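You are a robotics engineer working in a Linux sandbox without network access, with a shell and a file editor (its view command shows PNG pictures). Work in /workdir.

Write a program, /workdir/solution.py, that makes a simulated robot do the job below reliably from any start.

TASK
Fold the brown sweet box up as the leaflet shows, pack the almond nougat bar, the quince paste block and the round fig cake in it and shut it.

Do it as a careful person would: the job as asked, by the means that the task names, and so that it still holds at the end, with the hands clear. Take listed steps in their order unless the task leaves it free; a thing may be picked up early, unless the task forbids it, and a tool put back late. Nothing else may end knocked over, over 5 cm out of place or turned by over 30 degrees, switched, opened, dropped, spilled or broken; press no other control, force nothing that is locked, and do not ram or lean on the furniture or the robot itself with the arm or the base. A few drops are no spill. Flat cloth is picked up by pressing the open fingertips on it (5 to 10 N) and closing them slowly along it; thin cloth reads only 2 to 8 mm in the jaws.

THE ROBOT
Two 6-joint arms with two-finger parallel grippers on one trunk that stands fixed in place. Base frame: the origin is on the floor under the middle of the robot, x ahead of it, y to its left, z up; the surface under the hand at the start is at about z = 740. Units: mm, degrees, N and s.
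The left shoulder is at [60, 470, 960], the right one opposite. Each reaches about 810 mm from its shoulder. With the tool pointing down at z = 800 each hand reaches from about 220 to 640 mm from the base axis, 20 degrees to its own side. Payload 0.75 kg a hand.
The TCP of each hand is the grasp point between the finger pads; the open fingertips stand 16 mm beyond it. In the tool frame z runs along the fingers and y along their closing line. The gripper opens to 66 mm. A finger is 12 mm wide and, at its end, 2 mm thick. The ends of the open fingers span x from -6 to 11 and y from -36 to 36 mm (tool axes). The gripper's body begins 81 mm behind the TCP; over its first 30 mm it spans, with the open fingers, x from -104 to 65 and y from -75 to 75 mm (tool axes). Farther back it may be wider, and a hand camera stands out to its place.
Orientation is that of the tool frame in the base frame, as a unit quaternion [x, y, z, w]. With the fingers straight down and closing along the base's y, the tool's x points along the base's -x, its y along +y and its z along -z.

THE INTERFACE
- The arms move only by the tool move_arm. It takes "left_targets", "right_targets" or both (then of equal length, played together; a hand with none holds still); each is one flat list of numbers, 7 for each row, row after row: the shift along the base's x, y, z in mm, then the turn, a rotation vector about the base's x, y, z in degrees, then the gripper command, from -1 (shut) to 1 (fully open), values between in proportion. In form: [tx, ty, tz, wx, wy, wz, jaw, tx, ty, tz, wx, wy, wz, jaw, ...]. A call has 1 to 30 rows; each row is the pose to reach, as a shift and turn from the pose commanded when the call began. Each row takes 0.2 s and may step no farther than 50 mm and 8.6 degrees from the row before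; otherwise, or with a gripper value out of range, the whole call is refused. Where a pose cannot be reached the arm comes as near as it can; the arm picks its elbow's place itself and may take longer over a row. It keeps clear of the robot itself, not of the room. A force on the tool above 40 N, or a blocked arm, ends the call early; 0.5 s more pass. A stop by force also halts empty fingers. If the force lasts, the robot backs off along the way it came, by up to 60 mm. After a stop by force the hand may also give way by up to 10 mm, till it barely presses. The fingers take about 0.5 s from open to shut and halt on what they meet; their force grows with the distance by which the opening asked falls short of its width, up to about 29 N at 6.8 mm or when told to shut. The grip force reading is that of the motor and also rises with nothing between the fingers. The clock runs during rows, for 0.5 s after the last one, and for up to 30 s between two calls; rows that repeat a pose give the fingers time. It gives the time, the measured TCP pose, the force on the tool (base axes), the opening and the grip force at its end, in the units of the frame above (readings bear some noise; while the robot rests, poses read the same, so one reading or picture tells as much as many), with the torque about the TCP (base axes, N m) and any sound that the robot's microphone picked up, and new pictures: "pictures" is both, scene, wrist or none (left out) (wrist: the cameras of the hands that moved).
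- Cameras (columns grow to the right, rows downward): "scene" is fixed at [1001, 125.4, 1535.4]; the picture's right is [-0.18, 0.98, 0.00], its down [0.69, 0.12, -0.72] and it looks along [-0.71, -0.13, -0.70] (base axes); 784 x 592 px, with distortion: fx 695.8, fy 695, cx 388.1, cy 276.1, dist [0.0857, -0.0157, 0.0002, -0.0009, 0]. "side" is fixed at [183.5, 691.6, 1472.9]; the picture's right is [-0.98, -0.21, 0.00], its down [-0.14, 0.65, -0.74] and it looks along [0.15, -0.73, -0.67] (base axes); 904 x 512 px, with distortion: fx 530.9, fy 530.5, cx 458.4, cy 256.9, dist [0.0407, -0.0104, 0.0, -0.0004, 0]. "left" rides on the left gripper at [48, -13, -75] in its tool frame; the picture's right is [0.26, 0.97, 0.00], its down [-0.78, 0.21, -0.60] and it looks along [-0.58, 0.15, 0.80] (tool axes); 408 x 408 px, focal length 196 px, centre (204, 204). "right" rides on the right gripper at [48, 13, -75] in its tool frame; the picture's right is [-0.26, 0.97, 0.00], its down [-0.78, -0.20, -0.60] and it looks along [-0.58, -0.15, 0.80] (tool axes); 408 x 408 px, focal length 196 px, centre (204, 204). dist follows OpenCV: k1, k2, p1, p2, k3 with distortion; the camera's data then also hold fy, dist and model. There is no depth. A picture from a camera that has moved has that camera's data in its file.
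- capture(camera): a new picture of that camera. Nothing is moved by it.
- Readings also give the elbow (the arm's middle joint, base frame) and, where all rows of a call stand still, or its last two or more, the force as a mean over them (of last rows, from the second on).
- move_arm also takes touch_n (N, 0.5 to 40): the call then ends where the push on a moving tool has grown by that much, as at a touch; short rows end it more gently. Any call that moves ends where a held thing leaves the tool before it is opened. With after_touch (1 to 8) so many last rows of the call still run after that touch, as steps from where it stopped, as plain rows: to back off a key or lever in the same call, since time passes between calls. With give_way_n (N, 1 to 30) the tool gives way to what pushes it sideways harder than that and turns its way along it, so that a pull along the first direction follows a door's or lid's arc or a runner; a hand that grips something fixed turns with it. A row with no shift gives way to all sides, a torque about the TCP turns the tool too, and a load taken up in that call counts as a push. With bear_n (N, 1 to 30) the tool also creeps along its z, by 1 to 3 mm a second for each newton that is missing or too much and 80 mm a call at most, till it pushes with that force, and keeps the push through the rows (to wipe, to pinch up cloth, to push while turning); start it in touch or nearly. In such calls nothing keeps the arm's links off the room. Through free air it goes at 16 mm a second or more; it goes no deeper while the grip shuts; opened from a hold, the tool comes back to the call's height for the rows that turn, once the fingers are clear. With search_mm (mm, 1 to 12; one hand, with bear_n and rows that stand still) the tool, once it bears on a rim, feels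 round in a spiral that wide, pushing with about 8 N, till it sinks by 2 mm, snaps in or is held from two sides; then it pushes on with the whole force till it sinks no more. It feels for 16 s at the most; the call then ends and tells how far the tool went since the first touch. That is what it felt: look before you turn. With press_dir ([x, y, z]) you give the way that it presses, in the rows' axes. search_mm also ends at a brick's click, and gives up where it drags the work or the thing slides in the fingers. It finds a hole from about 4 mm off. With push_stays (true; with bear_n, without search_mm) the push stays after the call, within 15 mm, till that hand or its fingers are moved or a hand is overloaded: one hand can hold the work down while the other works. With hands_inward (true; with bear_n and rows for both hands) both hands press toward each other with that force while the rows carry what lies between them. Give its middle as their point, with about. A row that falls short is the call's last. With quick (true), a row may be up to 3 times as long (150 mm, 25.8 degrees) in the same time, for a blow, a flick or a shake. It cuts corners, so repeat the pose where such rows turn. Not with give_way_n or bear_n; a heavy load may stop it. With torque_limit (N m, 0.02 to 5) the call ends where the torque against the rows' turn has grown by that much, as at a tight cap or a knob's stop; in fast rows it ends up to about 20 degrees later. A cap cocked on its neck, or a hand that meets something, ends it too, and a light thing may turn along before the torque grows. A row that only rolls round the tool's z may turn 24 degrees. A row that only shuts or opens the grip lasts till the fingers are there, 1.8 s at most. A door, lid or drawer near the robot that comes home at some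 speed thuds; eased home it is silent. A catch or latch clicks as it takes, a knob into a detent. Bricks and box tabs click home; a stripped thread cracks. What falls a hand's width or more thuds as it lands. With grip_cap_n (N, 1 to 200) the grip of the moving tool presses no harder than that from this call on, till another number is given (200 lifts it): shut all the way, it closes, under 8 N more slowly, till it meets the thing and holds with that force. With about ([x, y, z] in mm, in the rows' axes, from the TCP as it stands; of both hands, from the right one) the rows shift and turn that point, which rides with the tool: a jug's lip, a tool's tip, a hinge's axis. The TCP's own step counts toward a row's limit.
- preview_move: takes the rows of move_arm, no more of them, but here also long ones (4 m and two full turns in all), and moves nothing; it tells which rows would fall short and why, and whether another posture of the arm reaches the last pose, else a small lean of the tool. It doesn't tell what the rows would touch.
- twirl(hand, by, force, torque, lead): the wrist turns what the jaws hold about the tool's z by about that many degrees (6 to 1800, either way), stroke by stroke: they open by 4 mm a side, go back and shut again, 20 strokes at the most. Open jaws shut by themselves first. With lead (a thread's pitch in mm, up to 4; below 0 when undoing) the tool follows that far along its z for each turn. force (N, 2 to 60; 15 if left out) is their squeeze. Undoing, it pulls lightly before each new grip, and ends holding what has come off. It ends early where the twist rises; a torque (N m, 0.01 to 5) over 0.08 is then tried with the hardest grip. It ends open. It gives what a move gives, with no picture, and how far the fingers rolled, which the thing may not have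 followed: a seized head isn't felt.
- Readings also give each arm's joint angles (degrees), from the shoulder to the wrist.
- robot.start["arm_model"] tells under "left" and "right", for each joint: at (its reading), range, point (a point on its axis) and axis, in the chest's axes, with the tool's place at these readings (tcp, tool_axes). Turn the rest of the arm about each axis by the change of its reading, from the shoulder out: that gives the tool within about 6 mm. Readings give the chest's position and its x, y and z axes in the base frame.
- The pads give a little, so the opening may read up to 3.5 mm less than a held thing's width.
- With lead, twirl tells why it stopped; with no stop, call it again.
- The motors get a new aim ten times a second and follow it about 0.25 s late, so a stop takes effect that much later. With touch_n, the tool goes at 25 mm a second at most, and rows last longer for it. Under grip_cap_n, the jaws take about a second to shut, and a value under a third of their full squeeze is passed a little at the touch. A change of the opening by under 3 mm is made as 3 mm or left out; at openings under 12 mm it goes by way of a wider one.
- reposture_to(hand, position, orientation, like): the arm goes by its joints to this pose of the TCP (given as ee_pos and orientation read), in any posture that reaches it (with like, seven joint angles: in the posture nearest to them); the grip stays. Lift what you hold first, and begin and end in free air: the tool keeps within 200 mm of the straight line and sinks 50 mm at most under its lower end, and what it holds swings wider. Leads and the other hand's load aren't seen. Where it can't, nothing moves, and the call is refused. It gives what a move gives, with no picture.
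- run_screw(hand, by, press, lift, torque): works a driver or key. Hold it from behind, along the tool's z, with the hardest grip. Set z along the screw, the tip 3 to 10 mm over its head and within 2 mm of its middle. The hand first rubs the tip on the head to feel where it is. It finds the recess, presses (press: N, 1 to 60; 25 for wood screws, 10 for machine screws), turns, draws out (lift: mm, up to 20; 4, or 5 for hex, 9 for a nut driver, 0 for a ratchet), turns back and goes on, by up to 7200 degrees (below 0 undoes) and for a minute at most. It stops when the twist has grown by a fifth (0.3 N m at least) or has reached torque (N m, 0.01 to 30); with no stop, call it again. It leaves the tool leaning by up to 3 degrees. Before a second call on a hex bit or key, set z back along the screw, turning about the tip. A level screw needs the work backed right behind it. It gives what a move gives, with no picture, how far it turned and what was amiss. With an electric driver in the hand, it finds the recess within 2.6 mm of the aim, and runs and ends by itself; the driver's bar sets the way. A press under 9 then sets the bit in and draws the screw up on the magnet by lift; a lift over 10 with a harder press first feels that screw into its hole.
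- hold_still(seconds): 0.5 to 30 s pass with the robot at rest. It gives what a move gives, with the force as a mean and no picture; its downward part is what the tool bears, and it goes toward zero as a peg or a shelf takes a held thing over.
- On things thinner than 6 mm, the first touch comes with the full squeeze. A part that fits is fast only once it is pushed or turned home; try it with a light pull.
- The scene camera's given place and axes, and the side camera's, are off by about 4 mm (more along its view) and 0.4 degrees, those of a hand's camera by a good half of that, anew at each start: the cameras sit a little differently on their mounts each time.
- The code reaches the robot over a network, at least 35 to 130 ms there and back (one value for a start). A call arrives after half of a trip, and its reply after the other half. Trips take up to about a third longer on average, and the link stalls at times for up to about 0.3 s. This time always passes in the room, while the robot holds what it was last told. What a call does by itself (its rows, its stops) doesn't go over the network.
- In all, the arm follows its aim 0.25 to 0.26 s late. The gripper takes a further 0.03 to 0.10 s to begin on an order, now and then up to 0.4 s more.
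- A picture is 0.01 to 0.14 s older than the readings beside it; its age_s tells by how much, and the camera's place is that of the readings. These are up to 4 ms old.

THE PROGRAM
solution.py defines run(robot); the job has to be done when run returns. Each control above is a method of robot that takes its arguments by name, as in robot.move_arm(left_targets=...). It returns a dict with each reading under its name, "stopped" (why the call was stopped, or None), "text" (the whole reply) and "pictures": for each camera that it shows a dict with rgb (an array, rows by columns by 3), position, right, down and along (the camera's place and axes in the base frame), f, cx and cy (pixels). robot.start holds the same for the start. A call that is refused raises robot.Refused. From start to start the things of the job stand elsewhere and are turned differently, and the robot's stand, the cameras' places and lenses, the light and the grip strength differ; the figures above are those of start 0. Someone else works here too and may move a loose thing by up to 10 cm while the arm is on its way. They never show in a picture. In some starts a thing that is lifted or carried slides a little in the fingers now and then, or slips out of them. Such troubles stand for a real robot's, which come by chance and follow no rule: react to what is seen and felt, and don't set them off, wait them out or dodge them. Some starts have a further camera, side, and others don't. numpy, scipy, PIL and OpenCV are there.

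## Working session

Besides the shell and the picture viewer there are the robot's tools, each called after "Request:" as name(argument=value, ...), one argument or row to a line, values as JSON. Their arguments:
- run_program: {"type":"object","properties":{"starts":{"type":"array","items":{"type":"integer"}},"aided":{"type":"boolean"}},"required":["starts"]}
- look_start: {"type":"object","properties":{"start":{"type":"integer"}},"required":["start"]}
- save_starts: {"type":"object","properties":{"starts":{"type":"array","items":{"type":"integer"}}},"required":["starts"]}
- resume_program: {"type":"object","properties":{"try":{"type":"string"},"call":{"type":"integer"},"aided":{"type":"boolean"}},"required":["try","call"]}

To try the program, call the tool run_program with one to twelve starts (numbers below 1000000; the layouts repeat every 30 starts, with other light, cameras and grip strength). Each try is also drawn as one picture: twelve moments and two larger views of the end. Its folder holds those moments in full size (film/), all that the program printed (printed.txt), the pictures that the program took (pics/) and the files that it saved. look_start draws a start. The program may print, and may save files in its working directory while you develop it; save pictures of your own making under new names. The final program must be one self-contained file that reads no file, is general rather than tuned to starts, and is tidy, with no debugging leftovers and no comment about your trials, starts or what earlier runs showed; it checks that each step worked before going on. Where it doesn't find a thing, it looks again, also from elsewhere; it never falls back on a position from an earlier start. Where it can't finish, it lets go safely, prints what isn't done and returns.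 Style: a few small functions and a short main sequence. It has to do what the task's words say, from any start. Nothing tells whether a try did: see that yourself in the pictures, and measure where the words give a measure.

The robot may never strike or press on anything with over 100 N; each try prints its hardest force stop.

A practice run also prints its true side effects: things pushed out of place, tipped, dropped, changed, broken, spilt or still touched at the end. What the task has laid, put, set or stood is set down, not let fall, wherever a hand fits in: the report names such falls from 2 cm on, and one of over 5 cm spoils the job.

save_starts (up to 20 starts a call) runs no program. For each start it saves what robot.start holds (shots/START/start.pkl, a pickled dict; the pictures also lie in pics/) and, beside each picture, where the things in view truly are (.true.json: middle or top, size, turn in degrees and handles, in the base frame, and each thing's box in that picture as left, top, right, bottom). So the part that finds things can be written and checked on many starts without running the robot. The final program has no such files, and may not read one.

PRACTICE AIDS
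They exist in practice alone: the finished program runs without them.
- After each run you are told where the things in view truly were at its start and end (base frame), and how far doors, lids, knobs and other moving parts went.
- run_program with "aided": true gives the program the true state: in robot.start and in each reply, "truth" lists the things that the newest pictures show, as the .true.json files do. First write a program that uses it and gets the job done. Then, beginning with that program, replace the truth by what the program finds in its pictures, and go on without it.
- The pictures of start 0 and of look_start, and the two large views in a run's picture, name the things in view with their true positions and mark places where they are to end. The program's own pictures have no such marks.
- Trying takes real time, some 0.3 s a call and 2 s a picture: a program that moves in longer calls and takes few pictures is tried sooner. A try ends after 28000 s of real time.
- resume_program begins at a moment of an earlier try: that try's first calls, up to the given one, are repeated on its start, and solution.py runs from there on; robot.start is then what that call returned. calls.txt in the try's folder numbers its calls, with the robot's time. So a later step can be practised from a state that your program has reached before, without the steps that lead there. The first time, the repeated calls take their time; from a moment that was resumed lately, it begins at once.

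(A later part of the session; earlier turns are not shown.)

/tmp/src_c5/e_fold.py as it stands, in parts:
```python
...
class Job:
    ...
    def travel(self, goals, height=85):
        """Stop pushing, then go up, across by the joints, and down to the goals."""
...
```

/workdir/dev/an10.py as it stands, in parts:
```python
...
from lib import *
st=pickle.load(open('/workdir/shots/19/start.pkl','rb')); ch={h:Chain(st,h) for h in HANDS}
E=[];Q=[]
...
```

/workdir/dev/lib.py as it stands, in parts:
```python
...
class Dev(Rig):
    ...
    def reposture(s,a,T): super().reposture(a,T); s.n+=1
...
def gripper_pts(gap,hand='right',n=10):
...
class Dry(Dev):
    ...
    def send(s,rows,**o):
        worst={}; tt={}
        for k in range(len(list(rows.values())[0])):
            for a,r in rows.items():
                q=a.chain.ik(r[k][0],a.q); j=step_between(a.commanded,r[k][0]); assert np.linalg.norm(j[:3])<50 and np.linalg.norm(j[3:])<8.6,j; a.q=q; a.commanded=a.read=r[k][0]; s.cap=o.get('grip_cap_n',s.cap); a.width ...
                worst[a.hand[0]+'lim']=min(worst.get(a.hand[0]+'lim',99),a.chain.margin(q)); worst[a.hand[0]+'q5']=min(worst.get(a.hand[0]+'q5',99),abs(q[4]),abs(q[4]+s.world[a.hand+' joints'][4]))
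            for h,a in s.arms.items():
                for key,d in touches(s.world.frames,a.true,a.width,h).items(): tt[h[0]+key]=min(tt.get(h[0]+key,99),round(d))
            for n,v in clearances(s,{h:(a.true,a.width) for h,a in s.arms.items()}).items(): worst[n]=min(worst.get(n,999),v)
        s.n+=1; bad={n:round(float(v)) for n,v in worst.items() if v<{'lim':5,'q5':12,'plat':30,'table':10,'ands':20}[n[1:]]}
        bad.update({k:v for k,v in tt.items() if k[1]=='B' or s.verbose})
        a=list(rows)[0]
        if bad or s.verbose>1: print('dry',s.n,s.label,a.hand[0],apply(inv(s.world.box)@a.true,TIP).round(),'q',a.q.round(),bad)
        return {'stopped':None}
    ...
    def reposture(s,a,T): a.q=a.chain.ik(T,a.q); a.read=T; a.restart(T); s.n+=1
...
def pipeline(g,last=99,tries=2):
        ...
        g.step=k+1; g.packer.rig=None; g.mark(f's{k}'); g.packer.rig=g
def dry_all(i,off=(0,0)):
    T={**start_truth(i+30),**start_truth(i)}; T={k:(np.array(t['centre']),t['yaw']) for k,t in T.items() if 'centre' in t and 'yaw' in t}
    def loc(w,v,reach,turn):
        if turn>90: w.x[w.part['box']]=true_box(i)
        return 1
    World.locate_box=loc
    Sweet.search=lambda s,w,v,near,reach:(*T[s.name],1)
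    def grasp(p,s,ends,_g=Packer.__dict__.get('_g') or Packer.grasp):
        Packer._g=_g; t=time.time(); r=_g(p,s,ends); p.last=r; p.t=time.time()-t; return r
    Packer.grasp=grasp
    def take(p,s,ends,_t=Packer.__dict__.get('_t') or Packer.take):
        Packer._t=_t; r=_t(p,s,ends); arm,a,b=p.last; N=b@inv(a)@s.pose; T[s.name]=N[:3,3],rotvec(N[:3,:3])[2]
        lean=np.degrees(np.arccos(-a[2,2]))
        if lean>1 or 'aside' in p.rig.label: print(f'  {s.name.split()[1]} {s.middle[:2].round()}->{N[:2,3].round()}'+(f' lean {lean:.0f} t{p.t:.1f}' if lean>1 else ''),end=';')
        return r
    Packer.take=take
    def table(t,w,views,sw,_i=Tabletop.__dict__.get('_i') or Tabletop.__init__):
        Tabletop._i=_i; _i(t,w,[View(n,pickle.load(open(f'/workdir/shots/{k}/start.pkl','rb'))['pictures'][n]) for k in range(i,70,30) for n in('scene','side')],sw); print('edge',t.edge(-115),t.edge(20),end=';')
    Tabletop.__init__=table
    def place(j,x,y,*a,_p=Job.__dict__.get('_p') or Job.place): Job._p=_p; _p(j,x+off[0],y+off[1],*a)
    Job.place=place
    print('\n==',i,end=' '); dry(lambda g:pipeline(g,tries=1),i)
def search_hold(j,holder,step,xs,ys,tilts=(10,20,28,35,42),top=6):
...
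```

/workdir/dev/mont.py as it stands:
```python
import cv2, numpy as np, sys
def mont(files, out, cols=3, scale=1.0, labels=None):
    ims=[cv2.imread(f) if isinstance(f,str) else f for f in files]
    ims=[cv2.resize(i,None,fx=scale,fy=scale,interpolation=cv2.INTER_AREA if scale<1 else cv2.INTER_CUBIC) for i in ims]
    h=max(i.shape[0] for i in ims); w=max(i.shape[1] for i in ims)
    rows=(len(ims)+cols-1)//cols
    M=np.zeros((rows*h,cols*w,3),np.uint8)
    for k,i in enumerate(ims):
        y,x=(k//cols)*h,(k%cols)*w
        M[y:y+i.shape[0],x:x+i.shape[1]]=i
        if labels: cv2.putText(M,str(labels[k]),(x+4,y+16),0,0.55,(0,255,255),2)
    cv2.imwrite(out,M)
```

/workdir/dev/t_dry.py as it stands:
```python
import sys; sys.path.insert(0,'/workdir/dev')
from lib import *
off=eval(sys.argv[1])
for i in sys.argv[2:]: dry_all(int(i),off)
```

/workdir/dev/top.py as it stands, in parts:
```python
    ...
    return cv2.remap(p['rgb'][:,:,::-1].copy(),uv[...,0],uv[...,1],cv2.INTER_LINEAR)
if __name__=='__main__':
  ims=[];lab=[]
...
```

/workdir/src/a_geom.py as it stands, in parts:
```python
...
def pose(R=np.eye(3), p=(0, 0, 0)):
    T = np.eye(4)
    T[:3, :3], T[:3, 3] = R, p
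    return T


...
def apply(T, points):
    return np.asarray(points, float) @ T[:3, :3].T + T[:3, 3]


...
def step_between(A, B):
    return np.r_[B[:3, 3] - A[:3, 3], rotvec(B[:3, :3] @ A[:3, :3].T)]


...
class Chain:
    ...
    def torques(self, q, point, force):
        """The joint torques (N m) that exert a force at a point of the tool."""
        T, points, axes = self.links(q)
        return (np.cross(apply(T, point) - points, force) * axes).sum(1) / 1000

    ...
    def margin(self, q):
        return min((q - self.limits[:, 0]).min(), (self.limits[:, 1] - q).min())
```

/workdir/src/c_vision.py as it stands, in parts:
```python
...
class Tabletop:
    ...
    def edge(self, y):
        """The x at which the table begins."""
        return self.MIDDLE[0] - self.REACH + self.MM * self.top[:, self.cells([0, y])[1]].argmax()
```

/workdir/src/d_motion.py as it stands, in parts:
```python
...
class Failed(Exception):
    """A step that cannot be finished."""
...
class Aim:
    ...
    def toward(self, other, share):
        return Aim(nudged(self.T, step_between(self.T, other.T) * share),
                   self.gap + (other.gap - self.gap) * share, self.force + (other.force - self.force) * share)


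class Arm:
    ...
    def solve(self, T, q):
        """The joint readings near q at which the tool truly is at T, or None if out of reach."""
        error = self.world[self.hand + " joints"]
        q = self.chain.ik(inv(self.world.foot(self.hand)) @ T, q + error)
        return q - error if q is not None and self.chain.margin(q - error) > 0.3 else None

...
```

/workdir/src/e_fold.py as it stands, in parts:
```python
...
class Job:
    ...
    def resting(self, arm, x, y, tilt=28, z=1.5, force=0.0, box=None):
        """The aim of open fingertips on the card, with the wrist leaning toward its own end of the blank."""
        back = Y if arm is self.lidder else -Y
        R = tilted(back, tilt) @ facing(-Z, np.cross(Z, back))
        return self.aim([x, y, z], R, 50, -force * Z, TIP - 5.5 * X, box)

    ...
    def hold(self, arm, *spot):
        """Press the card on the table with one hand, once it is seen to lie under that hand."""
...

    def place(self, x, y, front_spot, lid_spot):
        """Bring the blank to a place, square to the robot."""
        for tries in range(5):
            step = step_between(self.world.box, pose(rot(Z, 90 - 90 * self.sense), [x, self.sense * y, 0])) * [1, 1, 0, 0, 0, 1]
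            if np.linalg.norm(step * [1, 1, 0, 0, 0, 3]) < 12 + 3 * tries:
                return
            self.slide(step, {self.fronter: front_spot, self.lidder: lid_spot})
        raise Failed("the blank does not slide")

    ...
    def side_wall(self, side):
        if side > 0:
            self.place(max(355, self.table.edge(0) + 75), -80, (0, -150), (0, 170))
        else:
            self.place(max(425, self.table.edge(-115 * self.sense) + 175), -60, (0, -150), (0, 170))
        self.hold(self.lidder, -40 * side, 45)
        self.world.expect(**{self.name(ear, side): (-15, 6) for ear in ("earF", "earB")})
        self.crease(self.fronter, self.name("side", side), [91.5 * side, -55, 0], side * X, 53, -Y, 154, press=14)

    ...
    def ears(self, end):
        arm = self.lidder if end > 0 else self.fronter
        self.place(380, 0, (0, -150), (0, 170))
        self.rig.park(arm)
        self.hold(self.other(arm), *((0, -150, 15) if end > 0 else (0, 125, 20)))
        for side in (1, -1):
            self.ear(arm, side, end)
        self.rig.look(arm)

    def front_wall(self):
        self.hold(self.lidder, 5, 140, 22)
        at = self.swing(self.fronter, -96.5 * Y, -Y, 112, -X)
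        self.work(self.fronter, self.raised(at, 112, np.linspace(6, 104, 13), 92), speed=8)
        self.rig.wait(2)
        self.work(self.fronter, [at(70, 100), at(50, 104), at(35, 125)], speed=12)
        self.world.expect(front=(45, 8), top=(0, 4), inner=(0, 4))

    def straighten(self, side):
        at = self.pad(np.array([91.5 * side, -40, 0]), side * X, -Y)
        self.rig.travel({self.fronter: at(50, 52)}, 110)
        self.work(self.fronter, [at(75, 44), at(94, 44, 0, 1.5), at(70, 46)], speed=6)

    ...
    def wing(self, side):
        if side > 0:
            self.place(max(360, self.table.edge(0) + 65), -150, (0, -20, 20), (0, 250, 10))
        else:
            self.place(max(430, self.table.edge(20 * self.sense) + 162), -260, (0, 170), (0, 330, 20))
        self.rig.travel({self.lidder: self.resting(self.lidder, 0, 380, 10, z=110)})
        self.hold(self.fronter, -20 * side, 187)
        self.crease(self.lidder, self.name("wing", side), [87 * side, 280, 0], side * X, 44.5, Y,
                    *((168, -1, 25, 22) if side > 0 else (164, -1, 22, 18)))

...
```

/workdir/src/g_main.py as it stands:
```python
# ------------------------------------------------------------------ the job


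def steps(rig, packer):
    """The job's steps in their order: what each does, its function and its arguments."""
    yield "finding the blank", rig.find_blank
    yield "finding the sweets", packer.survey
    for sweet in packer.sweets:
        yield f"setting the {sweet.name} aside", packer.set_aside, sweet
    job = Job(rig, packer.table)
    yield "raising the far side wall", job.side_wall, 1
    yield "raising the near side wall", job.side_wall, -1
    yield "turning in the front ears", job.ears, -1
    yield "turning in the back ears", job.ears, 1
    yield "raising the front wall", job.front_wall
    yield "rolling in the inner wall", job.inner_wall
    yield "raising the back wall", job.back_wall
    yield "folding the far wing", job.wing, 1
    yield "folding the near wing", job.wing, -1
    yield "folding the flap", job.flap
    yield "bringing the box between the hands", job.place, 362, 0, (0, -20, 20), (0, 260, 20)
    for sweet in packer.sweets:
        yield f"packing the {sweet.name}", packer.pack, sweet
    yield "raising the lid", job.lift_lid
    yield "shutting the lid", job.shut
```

```bash
cd /workdir; cat > dev/scan.py <<'E'
import sys; sys.path.insert(0,'/workdir/dev')
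from lib import *
import warnings; warnings.simplefilter('ignore')
FP=np.vstack(gripper_pts(66,'right',2))
class Scan(Dry):
    def move(s,paths,**o):
        for a,aims in paths.items():
            for aim in aims:
                n=1+int(np.abs(step_between(a.aim.T,aim.T)*[1,1,1,5,5,5]).max()/50)
                for k in range(n):
                    T=a.aim.toward(aim,(k+1)/n).T; q=a.solve(T,a.planned)
                    if q is None: raise Failed('reach')
                    a.planned=a.q=q; A=apply(T,FP); qq=q+GIVE*a.chain.torques(q,TIP,aim.force)
                    s.w=np.minimum(s.w,[abs(q[4]),min(a.chain.margin(q),a.chain.margin(qq)+3),np.hypot(np.maximum(A[:,0]-185,0),np.maximum(np.maximum(A[:,2]-833,785-A[:,2]),0)).min()])
                a.aim=aim; a.read=aim.T
        return {'stopped':None,'text':'click'}
    def look(s,*a,**k): return 0
class Rb: start=pickle.load(open('/workdir/shots/19/start.pkl','rb'))
os.chdir('/tmp')
def scan(name,f,xs,ys,yaw=0):
    print(name,'yaw',yaw,'q5/lim/plat  y=',list(ys))
    for x in xs:
        row=[]
        for y in ys:
            g=Scan(Rb); g.world.x[:6]=x,y,741.5,0,0,yaw
            for a in g.arms.values(): g.reposture(a,pose(DOWN,[340,a.side*380,930]))
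            g.w=np.array([99,99,99.]); j=Job(g,type('T',(),{'edge':lambda s,y:0})()); j.place=lambda *a:None
            try: f(j); row.append('%2d/%2d/%2d'%tuple(g.w))
            except Failed: row.append('   --   ')
        print(x,'  '.join(row))
if __name__=='__main__': exec(sys.argv[1])
E
python dev/scan.py "
scan('far',lambda j:j.side_wall(1),[340,360,380,400],[-40,-80,-120,-160,-200])
scan('near',lambda j:j.side_wall(-1),[400,425,450,475,495],[60,30,0,-30,-60,-90])
scan('earsF',lambda j:j.ears(-1),[370,385,400],[20,0,-20,-40])
scan('front',lambda j:j.front_wall(),[370,385,400,420,440],[90,60,30,0,-20])
scan('inner',lambda j:(j.hold(j.lidder,5,140,22),j.inner_wall()),[370,385,400,420,440],[90,60,30,0,-20])" > /tmp/o1 &
python dev/scan.py "
scan('back',lambda j:j.back_wall(),[370,385,400,420],[60,30,0,-30,-60])
scan('farwing',lambda j:j.wing(1),[345,370,395],[-90,-120,-150,-180])
scan('nearwing',lambda j:(j.wing(-1),j.flap()),[400,430,460,480],[-200,-230,-260,-290])
scan('shut',lambda j:(j.lift_lid(),j.shut()),[345,362,380,400],[30,0,-30,-60])"; wait; cat /tmp/o1
```

```text
back yaw 0 q5/lim/plat  y= [60, 30, 0, -30, -60]
370 23/11/99  23/16/99  24/21/99  24/22/99     --   
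385 25/ 9/99  25/15/99  25/19/99  26/18/99     --   
400 27/ 7/99  27/13/99  27/17/99     --        --   
420 29/ 3/99  29/10/99  29/15/99     --        --   
farwing yaw 0 q5/lim/plat  y= [-90, -120, -150, -180]
345 37/15/64  33/20/64  29/16/64  27/11/64
370 40/12/89  36/16/89  32/12/89  30/ 6/89
395 44/ 9/99  39/11/99  36/ 6/99     --   
nearwing yaw 0 q5/lim/plat  y= [-200, -230, -260, -290]
400  4/ 3/11   6/ 2/11   8/ 2/11  12/ 1/11
430  7/ 7/41   9/ 6/41  11/ 5/41  14/ 5/41
460 10/10/71  12/ 9/71  14/ 9/71  17/ 8/71
480 13/ 8/91  14/12/91  16/10/91  19/ 4/91
shut yaw 0 q5/lim/plat  y= [30, 0, -30, -60]
345 29/30/84  29/32/84  29/32/84  28/29/84
362 30/29/99  31/31/99  31/31/99  30/27/99
380 32/27/99  33/30/99  32/29/99  32/25/99
400 34/25/99  35/29/99  35/27/99  34/22/99
far yaw 0 q5/lim/plat  y= [-40, -80, -120, -160, -200]
340 23/ 8/39  26/15/39  31/20/39  36/14/39  45/ 5/39
360 25/ 3/59  28/11/59  33/17/59  39/12/59  48/ 2/59
380    --     31/ 6/79  35/13/79  42/ 9/79     --   
400    --        --     38/ 9/99  45/ 7/99     --   
near yaw 0 q5/lim/plat  y= [60, 30, 0, -30, -60, -90]
400 11/18/ 0   8/23/ 0   5/21/ 0   3/18/ 0   5/14/ 0   5/ 9/ 0
425 13/16/25  10/21/25   7/18/25   6/14/25   6/10/25   8/ 4/25
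450 15/14/50  12/18/50  10/14/50   8/10/50   8/ 5/50     --   
475 18/11/75  15/13/75  12/10/75  11/ 5/75     --        --   
495 20/ 8/95  17/10/95  15/ 5/95     --        --        --   
earsF yaw 0 q5/lim/plat  y= [20, 0, -20, -40]
370 29/12/19  30/16/19  31/18/19  32/20/19
385 31/ 9/28  32/13/28  33/17/28  34/20/28
400 33/ 5/40  34/10/40  35/14/40  36/17/40
front yaw 0 q5/lim/plat  y= [90, 60, 30, 0, -20]
370 19/26/81  16/30/81  13/33/81  11/35/81  10/33/81
385 19/25/96  16/28/96  13/31/96  10/34/96   9/33/96
400 19/23/99  16/26/99  13/29/99  10/32/99   8/32/99
420 20/21/99  16/24/99  13/27/99  10/30/99   8/29/99
440 20/18/99  17/21/99  13/25/99  10/27/99   8/27/99
inner yaw 0 q5/lim/plat  y= [90, 60, 30, 0, -20]
370    --        --     22/ 6/15  18/13/15  16/16/15
385    --        --        --     19/ 9/22  17/13/22
400    --        --        --     20/ 4/35  18/ 9/35
420    --        --        --        --     20/ 1/53
440    --        --        --        --        --   
```

```bash
cd /workdir; sed -i 's/at = self.swing(self.fronter, -96.5 \* Y, -Y, 112, -X)/at = self.swing(self.fronter, -96.5 * Y, -Y, 112, X, -1)/; s/np.array(\[91.5 \* side, -40, 0\])/np.array([91.5 * side, -55, 0])/' src/e_fold.py; python dev/scan.py "
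for yaw in(-10,10): scan('near',lambda j:j.side_wall(-1),[425,450,475],[60,30,0,-30,-60],yaw)
scan('front',lambda j:j.front_wall(),[370,385,400],[20,0,-20])
scan('inner',lambda j:(j.hold(j.lidder,5,140,22),j.inner_wall()),[370,385,400],[20,0,-20])"
```

```text
near yaw -10 q5/lim/plat  y= [60, 30, 0, -30, -60]
425 14/12/10  10/17/10   6/13/10   3/ 9/10     --   
450 16/ 9/35  12/13/35   9/ 8/35   5/ 3/35     --   
475 18/ 5/60  14/ 7/60  11/ 2/60     --        --   
near yaw 10 q5/lim/plat  y= [60, 30, 0, -30, -60]
425 16/20/43  14/24/43  13/22/43  13/18/43  14/14/43
450 19/17/67  17/22/67  16/19/67  15/15/67  16/10/67
475 21/15/92  20/18/92  19/15/92  18/11/92  18/ 6/92
front yaw 0 q5/lim/plat  y= [20, 0, -20]
370 29/19/99  29/23/99  30/26/99
385 31/16/99  31/20/99  32/23/99
400 32/12/99  33/17/99  34/21/99
inner yaw 0 q5/lim/plat  y= [20, 0, -20]
370 19/12/15  17/15/15  15/18/15
385 20/ 8/22  18/12/22  16/15/22
400 21/ 2/35  19/ 8/35  17/12/35
```

```bash
cd /workdir; python dev/scan.py "
scan('nearwing',lambda j:(j.wing(-1),j.flap()),[370,390,415,440],[-170,-200,-230,-260],-10)"; python - <<'E'
s=open('src/e_fold.py').read()
s=s.replace('def place(self, x, y, front_spot, lid_spot):','def place(self, x, y, yaw, front_spot=(0, -150), lid_spot=(0, 170)):')
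s=s.replace('"""Bring the blank to a place, square to the robot."""','"""Slide the blank till it lies at a place."""')
s=s.replace('pose(rot(Z, 90 - 90 * self.sense),','pose(rot(Z, 90 + (yaw - 90) * self.sense),')
s=s.replace('self.place(max(355, self.table.edge(0) + 75), -80, (0, -150), (0, 170))','self.place(max(355, self.table.edge(-70 * self.sense) + 75), -115, 0)')
s=s.replace('self.place(max(425, self.table.edge(-115 * self.sense) + 175), -60, (0, -150), (0, 170))','self.place(max(420, self.table.edge(-80 * self.sense) + 165), 0, 10)')
s=s.replace('self.place(380, 0, (0, -150), (0, 170))','self.place(390, -5, 0)')
s=s.replace('65), -150, (0, -20, 20)','65), -140, 0, (0, -20, 20)')
s=s.replace('self.place(max(430, self.table.edge(20 * self.sense) + 162), -260,','self.place(max(390, self.table.edge(70 * self.sense) + 112), -230, -10,')
s=s.replace('''        self.rig.travel({self.lidder: self.resting(self.lidder, 0, 380, 10, z=110)})
        self.hold(self.fronter, -20 * side, 187)''','''        self.rig.travel({self.lidder: self.resting(self.lidder, 0, 380, 10, z=110)})
        self.hold(self.fronter, -20 * side, 187)''')
open('src/e_fold.py','w').write(s)
s=open('src/g_main.py').read()
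s=s.replace('362, 0, (0','362, 0, 0, (0')
open('src/g_main.py','w').write(s)
E
sed -i '2a import warnings; warnings.simplefilter("ignore")' dev/t_dry.py
python dev/t_dry.py 0,0 9 17 > /tmp/o1 2>&1 & python dev/t_dry.py 0,0 19 25 2>&1; wait; cat /tmp/o1
```

```text
nearwing yaw -10 q5/lim/plat  y= [-170, -200, -230, -260]
370  5/17/39   9/16/39  12/15/39  14/14/39
390  7/16/59  10/18/59  13/17/59  16/14/59
415  9/13/84  12/17/84  15/14/84  19/ 9/84
440 12/ 8/99  15/13/99  18/ 9/99  22/ 2/99

== 19 edge 210.0 226.0;  fig [399. 275.]->[520. 380.];dry 179 rolling in the inner wall r [-96. -45.  52.] q [ 60.  25. 111.   6.  18. -41.] {'rplat': 27}
dry ok 355

== 25 edge 182.0 170.0;  paste [ 608. -306.]->[ 600. -420.];  nougat [ 350. -329.]->[ 350. -440.];dry 82 raising the far side wall r [   5. -143.   22.] q [22. 63. 45. 26. 83. 62.] {'lplat': 2}
FAILED raising the far side wall the left hand cannot reach [316.  61. 759.] [array([  59.,   33.,  111.,  -13.,    8., -164.]), array([20., 48., 79., 31., 63., 62.])]

== 9 edge 202.0 206.0;  fig [516. 361.]->[520. 410.];  nougat [ 319. -450.]->[ 320. -500.];dry 193 rolling in the inner wall l [ 96. -45.  52.] q [ 60.  25. 111.   5.  18. -41.] {'lplat': 27}
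dry ok 369

== 17 edge 218.0 214.0;  fig [446. 367.]->[520. 380.];  paste [ 650. -253.]->[ 610. -340.] lean 15 t0.2;dry 193 rolling in the inner wall r [-96. -45.  52.] q [ 60.  25. 111.   6.  18. -41.] {'rplat': 27}
dry ok 370
```

```bash
cd /workdir; python - <<'E'
s=open('src/e_fold.py').read()
s=s.replace('front_spot=(0, -150), lid_spot=(0, 170)):','front_spot=(0, -150), lid_spot=(0, 200, 20)):')
s=s.replace('''            self.place(max(355, self.table.edge(-70 * self.sense) + 75), -115, 0)''','''            outward = np.clip(340 - apply(self.world.box, 205 * Y)[0], 0, 90)
            self.place(max(355, self.table.edge(-70 * self.sense) + 75), -115, 0, lid_spot=(outward, 205, 15))''')
s=s.replace('max(390, self.table.edge(70 * self.sense) + 112), -230','max(400, self.table.edge(70 * self.sense) + 112), -235')
open('src/e_fold.py','w').write(s)
s=open('dev/lib.py').read()
s=s.replace("def dry_all(i,off=(0,0)):","def dry_all(i,off=(0,0),last=99):").replace("pipeline(g,tries=1)","pipeline(g,last,tries=1)").replace("'plat':30","'plat':24")
open('dev/lib.py','w').write(s)
E
sed -i 's/dry_all(int(i),off)/dry_all(int(i),off[:2],*off[2:])/' dev/t_dry.py
python dev/t_dry.py 0,0,5 $(seq 15 29) > /tmp/o1 2>&1 & python dev/t_dry.py 0,0,5 $(seq 0 14) > /tmp/o2 2>&1; wait; cat /tmp/o2 /tmp/o1 | grep . | sed 's/\.\]/]/g; s/\. / /g; s/  */ /g'
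```

```text
== 0 edge 134.0 154.0; fig [471 348]->[520 380]; paste [ 409 -382]->[ 410 -420]; nougat [ 261 -377]->[ 280 -440] lean 15 t0.1;Traceback (most recent call last):
 File "/workdir/dev/t_dry.py", line 5, in <module>
 for i in sys.argv[2:]: dry_all(int(i),off[:2],*off[2:])
 ~~~~~~~^^^^^^^^^^^^^^^^^^^^^^^^^
 File "/workdir/dev/lib.py", line 222, in dry_all
 print('\n==',i,end=' '); dry(lambda g:pipeline(g,last,tries=1),i)
 ~~~^^^^^^^^^^^^^^^^^^^^^^^^^^^^^^^^^^^^^
 File "/workdir/dev/lib.py", line 141, in dry
 try: f(g); print('dry ok',g.n)
 ~^^^
 File "/workdir/dev/lib.py", line 222, in <lambda>
 print('\n==',i,end=' '); dry(lambda g:pipeline(g,last,tries=1),i)
 ~~~~~~~~^^^^^^^^^^^^^^^^
 File "/workdir/dev/lib.py", line 195, in pipeline
 try: f(*a); break
 ~^^^^
 File "/workdir/src/e_fold.py", line 135, in side_wall
 self.place(max(355, self.table.edge(-70 * self.sense) + 75), -115, 0, lid_spot=(outward, 205, 15))
 ~~~~~~~~~~^^^^^^^^^^^^^^^^^^^^^^^^^^^^^^^^^^^^^^^^^^^^^^^^^^^^^^^^^^^^^^^^^^^^^^^^^^^^^^^^^^^^^^^^
TypeError: dry_all.<locals>.place() got an unexpected keyword argument 'lid_spot'
== 15 edge 118.0 122.0; paste [ 643 -291]->[ 600 -420] lean 15 t0.2;Traceback (most recent call last):
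 File "/workdir/dev/t_dry.py", line 5, in <module>
 for i in sys.argv[2:]: dry_all(int(i),off[:2],*off[2:])
 ~~~~~~~^^^^^^^^^^^^^^^^^^^^^^^^^
 File "/workdir/dev/lib.py", line 222, in dry_all
 print('\n==',i,end=' '); dry(lambda g:pipeline(g,last,tries=1),i)
 ~~~^^^^^^^^^^^^^^^^^^^^^^^^^^^^^^^^^^^^^
 File "/workdir/dev/lib.py", line 141, in dry
 try: f(g); print('dry ok',g.n)
 ~^^^
 File "/workdir/dev/lib.py", line 222, in <lambda>
 print('\n==',i,end=' '); dry(lambda g:pipeline(g,last,tries=1),i)
 ~~~~~~~~^^^^^^^^^^^^^^^^
 File "/workdir/dev/lib.py", line 195, in pipeline
 try: f(*a); break
 ~^^^^
 File "/workdir/src/e_fold.py", line 135, in side_wall
 self.place(max(355, self.table.edge(-70 * self.sense) + 75), -115, 0, lid_spot=(outward, 205, 15))
 ~~~~~~~~~~^^^^^^^^^^^^^^^^^^^^^^^^^^^^^^^^^^^^^^^^^^^^^^^^^^^^^^^^^^^^^^^^^^^^^^^^^^^^^^^^^^^^^^^^
TypeError: dry_all.<locals>.place() got an unexpected keyword argument 'lid_spot'
```

```bash
cd /workdir && ls && ls src dev && wc -l src/*.py && cat dev/lib.py
```

```text
dev
m1.png
pics
runs
shots
solution.py
src
start0
dev:
__pycache__
an1.pkl
an1.py
an10.py
an2.py
an3.py
an4.py
an5.py
an6.py
an7.py
an8.py
an9.py
col.py
ev.sh
fit0.py
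kin.py
last.sh
lib.py
model.py
mont.py
scan.py
show.py
t_dry.py
t_find.py
top.py
util.py

src:
a_geom.py
b_model.py
c_vision.py
d_motion.py
e_fold.py
f_pack.py
g_main.py
  124 src/a_geom.py
   91 src/b_model.py
  337 src/c_vision.py
  193 src/d_motion.py
  296 src/e_fold.py
  135 src/f_pack.py
   25 src/g_main.py
 1201 total
import glob,os
for _f in sorted(glob.glob('/workdir/src/[a-y]_*.py')): exec(compile(open(_f).read(),_f,'exec'))
import pickle,json,time
from mont import mont
np.set_printoptions(suppress=True,precision=1,linewidth=170)
def draw(view,camera,frames,sc=1,col=(0,0,255),marks=True,lines=True):
    c=view.picture
    im=cv2.resize(c['rgb'][:,:,::-1],None,fx=sc,fy=sc,interpolation=cv2.INTER_CUBIC)
    if lines:
      for n,(_,_,_,poly) in PANELS.items():
        P=np.c_[poly,np.zeros(len(poly))]
        for a,b in zip(P,np.roll(P,-1,0)):
            W=apply(frames[n],np.linspace(a,b,12)); W=W[(W-camera[:3,3])@camera[:3,2]>10]
            if len(W)>1:
                uv=np.clip((project(c,camera,W)+.5)*sc-.5,-5000,5000)
                cv2.polylines(im,[(uv*16).astype(np.int32)],False,col,1,cv2.LINE_AA,4)
    if marks and hasattr(view,'tally'):
        m,ok,uv,wh=view.tally[:4]
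        for o,u in zip(ok,uv): cv2.circle(im,tuple(((u+.5)*sc).astype(int).tolist()),1,(255,0,0) if o else (0,255,255),-1)
    return im
def truthd(things):
    mp={'brown sweet box':'base','back wall':'back','front wall':'front','wall top':'top','inner wall':'inner','lid':'lid','lid flap':'flap','left side':'sideL','right side':'sideR','left lid wing':'wingL','right lid wing':'wingR','left back ear':'earBL','right back ear':'earBR','left front ear':'earFL','right front ear':'earFR'}
    return {mp.get(t['name'].replace('brown sweet box ',''),t['name']):t for t in things}
def start_truth(i):
    T={}
    for c in ['scene','side','left','right']: T.update(truthd(json.load(open(f'/workdir/shots/{i if i<70 else i%30}/pics/000_{c}.true.json'))['things']))
    return T
def true_box(i):
    T=start_truth(i); loc={'back':(0,123),'lid':(0,241),'flap':(0,354.6),'inner':(0,-182.6),'base':(0,0),'front':(0,-123),'top':(0,-153),'sideL':(-118,0),'sideR':(118,0),'wingL':(-107.8,244.7),'wingR':(107.8,244.7),'earBL':(-118,122.5),'earBR':(118,122.5),'earFL':(-118,-122.5)}
    a=np.array([complex(*v) for k,v in loc.items() if k in T]); b=np.array([complex(*T[k]['centre'][:2]) for k in loc if k in T])
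    r=((b-b.mean())*np.conj(a-a.mean())).sum(); r/=abs(r); o=b.mean()-r*a.mean()
    return np.array([o.real,o.imag,741.5,0,0,np.degrees(np.angle(r))])
class Dev(Rig):
    def __init__(s,robot,resume=None):
        if resume:
            s.__dict__.update(pickle.load(open(resume,'rb'))); s.robot=robot
            for a in s.arms.values(): a.strained=getattr(a,'strained',a.planned)
        else: super().__init__(robot); s.n=0
        s.f=open('log.txt','w',buffering=1); s.t0=time.time(); s.calls=[]; s.shots=[]; s.seen={}; s.last={}; s.time=0
        s.L,s.R=s.arms['left'],s.arms['right']
    def log(s,*a): print(f'[{s.n} t={s.time} w={time.time()-s.t0:.0f}]',*a,file=s.f)
    def send(s,rows,**o):
        r=super().send(rows,**o); s.n+=1; s.time=r['time_s']
        for a in rows:
            s.calls.append((a.hand,[x[0] for x in rows[a]],a.q,a.planned,a.read,np.r_[a.force,r[a.hand+'_ft_torque']]))
            s.log(' ',a.hand[0],len(rows[a]),'tip',apply(inv(s.world.box)@a.true,TIP),'miss',step_between(inv(s.world.box)@a.aim.T@pose(p=TIP),inv(s.world.box)@a.true@pose(p=TIP))[:3],'w',a.width,r[a.hand+'_finger_force'],'F',a.force,r['stopped'] or '',[l for l in r['text'].split('\n') if 'sound' in l.lower() or 'reach' in l or 'heard' in l] or '')
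        return r
    def wait(s,t): super().wait(t); s.n+=1; s.onwait()
    def onwait(s): pass
    def reposture(s,a,T): super().reposture(a,T); s.n+=1
    def view(s,name):
        r=s.robot.capture(camera=name); s.n+=1
        v=View(name,r['pictures'][name],s.arms[name].q if name in HANDS else None); v.truth=truthd(r.get('truth') or []); v.n=s.n
        v.state=(s.world.x.copy(),s.world.cov.copy(),{h:(a.true,a.width) for h,a in s.arms.items()})
        s.seen.update(v.truth); s.last[name]=v
        pickle.dump((v.name,v.picture,v.q,v.truth,v.state),open(f'v{s.n:04d}_{name}.pkl','wb'))
        return v
    def snap(s,label,*names):
        T={}
        for n in names:
            v=s.view(n); T.update(v.truth); s.shots.append((f'{s.n} {label}',v))
        b=T.get('base',{})
        s.log('SNAP',label,b.get('centre'),b.get('yaw'),b.get('tilt'),{k:t['now'] for k,t in T.items() if abs(t.get('now',0))>0.5})
        return T
    def mark(s,name):
        pickle.dump({k:v for k,v in s.__dict__.items() if k not in('robot','f','calls','shots','seen','last','onwait')},open(name+'.pkl','wb')); s.log('MARK',name,'call',s.n)
    def sheet(s,cols=4):
        ims=[]
        for l,v in s.shots:
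            im=v.picture['rgb'][:,:,::-1]
            if v.q is None:
                c=project(v.picture,v.read,apply(s.world.box,[0,40,20])); d=np.linalg.norm(v.read[:3,3]-s.world.box[:3,3]); k=408/(560*v.picture['f']/d)
                im=cv2.warpAffine(im,np.array([[k,0,204-k*c[0]],[0,k,204-k*c[1]]]),(408,408),flags=cv2.INTER_CUBIC)
            ims.append(im.copy())
        if ims: mont(ims,'sheet.png',cols if len(ims)<13 else 6,1 if len(ims)<13 else .7,[l for l,v in s.shots])
        pickle.dump(s.calls,open('calls.pkl','wb'))
def guard(robot,f,resume=None):
    import traceback
    g=G[0]=Dev(robot,resume)
    try: f(g)
    except Exception: g.log(traceback.format_exc()); print(traceback.format_exc()[-600:])
    g.sheet()
def calibrate0(g,st):
    w=g.world; w.reset(w.part['box'],true_box(st),[3,3,.3,.05,.05,1])
    w.observe([View(n,g.robot.start['pictures'][n]) for n in g.fixed])
    P=[([340,150,900],25,10,20),([380,110,840],15,-15,100),([300,130,830],35,15,60),([340,90,850],30,-10,0)]
    for a,sg in((g.L,1),(g.R,-1)): g.reposture(a,pose(DOWN,[330,sg*330,980]))
    for a,sg in((g.L,1),(g.R,-1)):
        for p,t,u,v in P:
            g.go(a,pose(rot(X,-sg*t)@rot(Y,u)@rot(Z,-sg*v)@DOWN,np.array(p)*[1,sg,1]),speed=35,rest=1); w.observe([g.view(a.hand)])
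        g.go(a,pose(DOWN,[330,sg*280,900]),speed=35)
    g.log('box',w['box'],'err',w['box']-true_box(st),[(h,w[h+' joints'],w[h]) for h in HANDS])
def _boxpts(x,y,z,n=3):
    return np.array(np.meshgrid(np.linspace(*x,n),np.linspace(*y,n),np.linspace(*z,n))).reshape(3,-1).T
def gripper_pts(gap,hand='right',n=10):
    F=[]
    for s in(1,-1):
        for z in np.r_[np.linspace(17,-42,2*n),-50,-60,-75]:
            k=min(17-z,59)/59; x0,x1=-4-28*k,8+19*k
            if z<-55: x0,x1=-27,18
            for x in np.linspace(x0,x1,5):
                for y in(gap/2+2*k,gap/2+2+27*k): F.append((x,s*y,z))
    s=1 if hand=='right' else -1
    body=np.r_[_boxpts((-36,22),(-76,76),(-103,-76),6),_boxpts((-110,-55),(-22,22),(-135,-90),4),_boxpts((40,60),(s*3,s*23),(-92,-70)),_boxpts((-35,30),(-35,35),(-230,-103),5)]
    return np.array(F),body
def clearances(g,Ts):
    from scipy.spatial import cKDTree
    P={h:[apply(T,p) for p in gripper_pts(gap,h)] for h,(T,gap) in Ts.items()}; out={}
    for h,(F,Bd) in P.items():
        A=np.r_[F,Bd]; out[h[0]+'plat']=np.hypot(np.maximum(A[:,0]-185,0),np.maximum(np.maximum(A[:,2]-833,785-A[:,2]),0)).min(); out[h[0]+'table']=Bd[:,2].min()-740
    out['hands']=cKDTree(np.vstack(P['left'])).query(np.vstack(P['right']))[0].min()
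    return out
class Dry(Dev):
    """no robot: checks reach and clearances"""
    def send(s,rows,**o):
        worst={}; tt={}
        for k in range(len(list(rows.values())[0])):
            for a,r in rows.items():
                q=a.chain.ik(r[k][0],a.q); j=step_between(a.commanded,r[k][0]); assert np.linalg.norm(j[:3])<50 and np.linalg.norm(j[3:])<8.6,j; a.q=q; a.commanded=a.read=r[k][0]; s.cap=o.get('grip_cap_n',s.cap); a.width=max(r[k][1],46*(s.cap<6))
                worst[a.hand[0]+'lim']=min(worst.get(a.hand[0]+'lim',99),a.chain.margin(q)); worst[a.hand[0]+'q5']=min(worst.get(a.hand[0]+'q5',99),abs(q[4]),abs(q[4]+s.world[a.hand+' joints'][4]))
            for h,a in s.arms.items():
                for key,d in touches(s.world.frames,a.true,a.width,h).items(): tt[h[0]+key]=min(tt.get(h[0]+key,99),round(d))
            for n,v in clearances(s,{h:(a.true,a.width) for h,a in s.arms.items()}).items(): worst[n]=min(worst.get(n,999),v)
        s.n+=1; bad={n:round(float(v)) for n,v in worst.items() if v<{'lim':5,'q5':12,'plat':24,'table':10,'ands':20}[n[1:]]}
        bad.update({k:v for k,v in tt.items() if k[1]=='B' or s.verbose})
        a=list(rows)[0]
        if bad or s.verbose>1: print('dry',s.n,s.label,a.hand[0],apply(inv(s.world.box)@a.true,TIP).round(),'q',a.q.round(),bad)
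        return {'stopped':None}
    label=''; verbose=False; cap=200
    def wait(s,t): s.n+=1
    def move(s,paths,**o): return super().move({a:[Aim(x.T,x.gap) for x in p] for a,p in paths.items()},**o)
    def reposture(s,a,T): a.q=a.chain.ik(T,a.q); a.read=T; a.restart(T); s.n+=1
    def view(s,name): s.n+=1; return type('V',(),{'name':name})
    def snap(s,label,*names): s.n+=len(names); return {}
    def mark(s,name): pass
    def log(s,*a): pass
def dry(f,st=None,resume=None):
    class Rb: start=pickle.load(open(f'/workdir/shots/{st or 0}/start.pkl','rb'))
    cwd=os.getcwd(); os.chdir('/tmp'); g=Dry(Rb,resume); os.chdir(cwd); World.observe=lambda *a,**k:None
    for a in g.arms.values(): a.aim.force=a.aim.force*0; a.read=a.commanded=a.command_for(a.aim)
    try: f(g); print('dry ok',g.n)
    except Failed as e: print('FAILED',g.label,e,[a.planned.round() for a in g.arms.values()])

def _grid(poly):
    P=np.array(poly); G=np.array(np.meshgrid(np.linspace(P[:,0].min()+.1,P[:,0].max()-.1,int(np.ptp(P[:,0])/5)+2),np.linspace(P[:,1].min()+.1,P[:,1].max()-.1,int(np.ptp(P[:,1])/5)+2))).reshape(2,-1).T
    G=G[in_polygon(poly,G)]; return np.c_[G,0*G[:,0]]
GRID={n:_grid(p[3]) for n,p in PANELS.items()}
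def gripper_dist(P,gap,hand):
    x,y,z=P.T; k=np.clip(17-z,0,59)/59; ya=np.abs(y)-gap/2
    out=lambda *d:np.where(np.max(d,0)>0,np.linalg.norm(np.maximum(d,0),axis=0),np.max(d,0))
    fin=out(np.maximum(-4-28*k-x,x-8-19*k)*.92,np.maximum(-ya,(ya-2-27*k)*.9),np.maximum(z-17,-76-z))
    bx=lambda a,b,c:out(np.maximum(a[0]-x,x-a[1]),np.maximum(b[0]-y,y-b[1]),np.maximum(c[0]-z,z-c[1]))
    s=13 if hand=='right' else -13
    return fin,np.min([bx((-36,22),(-76,76),(-103,-76)),bx((-110,-55),(-22,22),(-135,-88)),bx((40,60),(s-10,s+10),(-92,-70)),bx((-35,30),(-35,35),(-230,-103))],0)
def touches(frames,T,gap,hand):
    o={}
    for n in NAMES:
        f,b=gripper_dist(apply(inv(T)@frames[n],GRID[n]),gap,hand)
        if f.min()<3: o['f:'+n]=f.min()-1.5
        if b.min()<7: o['B:'+n]=b.min()-1.5
    return o
LOC={'back':(0,123),'lid':(0,241),'flap':(0,354.6),'inner':(0,-182.6),'base':(0,0),'front':(0,-123),'top':(0,-153),'sideL':(-118,0),'sideR':(118,0),'wingL':(-107.8,244.7),'wingR':(107.8,244.7),'earBL':(-118,122.5),'earBR':(118,122.5),'earFL':(-118,-122.5),'earFR':(118,-122.5)}
def box_from_truth(T):
    ang={k:t['now'] for k,t in T.items() if 'now' in t and k in FOLDS}; F=panel_frames(np.eye(4),ang)
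    def known(k): return k=='base' or (k in ang and known(PANELS[k][0]))
    K=[k for k in LOC if k in T and known(k)]
    if len(K)<2: return None
    a=np.array([complex(*apply(F[k],[*LOC[k],0])[:2]) for k in K]); b=np.array([complex(*T[k]['centre'][:2]) for k in K])
    r=((b-b.mean())*np.conj(a-a.mean())).sum(); r/=abs(r); o=b.mean()-r*a.mean()
    return np.array([o.real,o.imag,np.degrees(np.angle(r))])
_look=Rig.look
def _devlook(s,*a,**k):
    g=s; g.seen={}; r=_look(s,*a,**k); T=g.seen
    if isinstance(g,Dry): return r
    b=box_from_truth(T) if T else None; e=s.world['box'][[0,1,5]]
    g.log('LOOK box',e,'err',None if b is None else (e-b+180)%360-180,' '.join(f"{k}={v:.0f}/{T[k]['now'] if k in T else '?'}" for k,v in s.world.angles.items() if abs(v)>1 or abs(T.get(k,{}).get('now',0))>1))
    return r
Rig.look=_devlook
G=[None]
_search=Sweet.search
def _devsearch(s,world,views,near,reach):
    r=_search(s,world,views,near,reach); g=G[0]; t=None
    for v in views: t=getattr(v,'truth',{}).get(s.name,t)
    if g: g.log('FIND',s.name.split()[1],[v.name for v in views] if len(views)<4 else len(views),r[0][:2],r[1],round(float(r[2]),2),'err',None if t is None else np.r_[r[0][:2]-t['centre'][:2],0 if s.round else (r[1]-t['yaw']+90)%180-90,t['centre'][2],t['tilt']])
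    return r
Sweet.search=_devsearch
def pipeline(g,last=99,tries=2):
    if not hasattr(g,'packer'): g.packer=Packer(g); g.step=0
    g.packer.rig=g; first=g.step
    for k,(what,f,*a) in enumerate(steps(g,g.packer)):
        if k<first: continue
        if k>last: break
        g.label=what; g.log('STEP',k,what)
        for t in range(tries):
            try: f(*a); break
            except Failed as e:
                g.log('Failed',e); g.snap('failed',*g.fixed)
                if t==tries-1 or not ('pack' in what or 'aside' in what or 'slipped' in str(e)): raise
                g.park(); g.look(shift=5)
        g.step=k+1; g.packer.rig=None; g.mark(f's{k}'); g.packer.rig=g
def dry_all(i,off=(0,0),last=99):
    T={**start_truth(i+30),**start_truth(i)}; T={k:(np.array(t['centre']),t['yaw']) for k,t in T.items() if 'centre' in t and 'yaw' in t}
    def loc(w,v,reach,turn):
        if turn>90: w.x[w.part['box']]=true_box(i)
        return 1
    World.locate_box=loc
    Sweet.search=lambda s,w,v,near,reach:(*T[s.name],1)
    def grasp(p,s,ends,_g=Packer.__dict__.get('_g') or Packer.grasp):
        Packer._g=_g; t=time.time(); r=_g(p,s,ends); p.last=r; p.t=time.time()-t; return r
    Packer.grasp=grasp
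    def take(p,s,ends,_t=Packer.__dict__.get('_t') or Packer.take):
        Packer._t=_t; r=_t(p,s,ends); arm,a,b=p.last; N=b@inv(a)@s.pose; T[s.name]=N[:3,3],rotvec(N[:3,:3])[2]
        lean=np.degrees(np.arccos(-a[2,2]))
        if lean>1 or 'aside' in p.rig.label: print(f'  {s.name.split()[1]} {s.middle[:2].round()}->{N[:2,3].round()}'+(f' lean {lean:.0f} t{p.t:.1f}' if lean>1 else ''),end=';')
        return r
    Packer.take=take
    def table(t,w,views,sw,_i=Tabletop.__dict__.get('_i') or Tabletop.__init__):
        Tabletop._i=_i; _i(t,w,[View(n,pickle.load(open(f'/workdir/shots/{k}/start.pkl','rb'))['pictures'][n]) for k in range(i,70,30) for n in('scene','side')],sw); print('edge',t.edge(-115),t.edge(20),end=';')
    Tabletop.__init__=table
    def place(j,x,y,*a,_p=Job.__dict__.get('_p') or Job.place): Job._p=_p; _p(j,x+off[0],y+off[1],*a)
    Job.place=place
    print('\n==',i,end=' '); dry(lambda g:pipeline(g,last,tries=1),i)
def search_hold(j,holder,step,xs,ys,tilts=(10,20,28,35,42),top=6):
    from scipy.spatial import cKDTree
    g=j.rig; wk=j.other(holder); rec=[]; send=g.send
    def rs(rows,**o):
        for T,gap in rows.get(wk,[]):
            q=wk.chain.ik(T,wk.q); wk.q=q; wk.read=wk.commanded=T; rec.append(apply(pose(p=-7*Z)@wk.true,np.vstack(gripper_pts(gap,wk.hand,3))))
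        return {'stopped':None}
    g.send=rs; fr=j.world.frames; step(); g.send=send; tree=cKDTree(np.vstack(rec[len(rec)//4:])); out=[]
    for x in xs:
      for y in ys:
        for t in tilts:
          for az in range(0,360,15):
            d=rot(Z,az)@X
            if d[1]*np.sign(holder.chain.points[0][1])<.3: continue
            for fl in(1,-1):
                a=j.aim([x,y,1.5],tilted(d,t)@facing(-Z,fl*np.cross(d,Z)),50,on=TIP+5.5*fl*X)
                P=apply(a.T,np.vstack(gripper_pts(50,holder.hand,3))); c=tree.query(P)[0].min()
                if c<15: continue
                pc=99
                for n in NAMES:
                    if abs(fr[n][2,2])<.9: pc=min(pc,*[v.min() for v in gripper_dist(apply(inv(a.T)@fr[n],GRID[n]),50,holder.hand)])
                if pc<6 or P[:,2].min()<738: continue
                q=None
                for q6 in(0,120,-120):
                    q0=holder.q.copy(); q0[3:]=0,50,q6; q=holder.solve(a.T,q0)
                    if q is not None: break
                if q is None or holder.chain.margin(q)<9 or abs(q[4])<18: continue
                out.append((round(c),round(pc),x,y,t,az,fl,round(holder.chain.margin(q))))
    for o in sorted(out,reverse=True)[:top]: print('hands,panel,x,y,tilt,az,flip,margin',o)
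```

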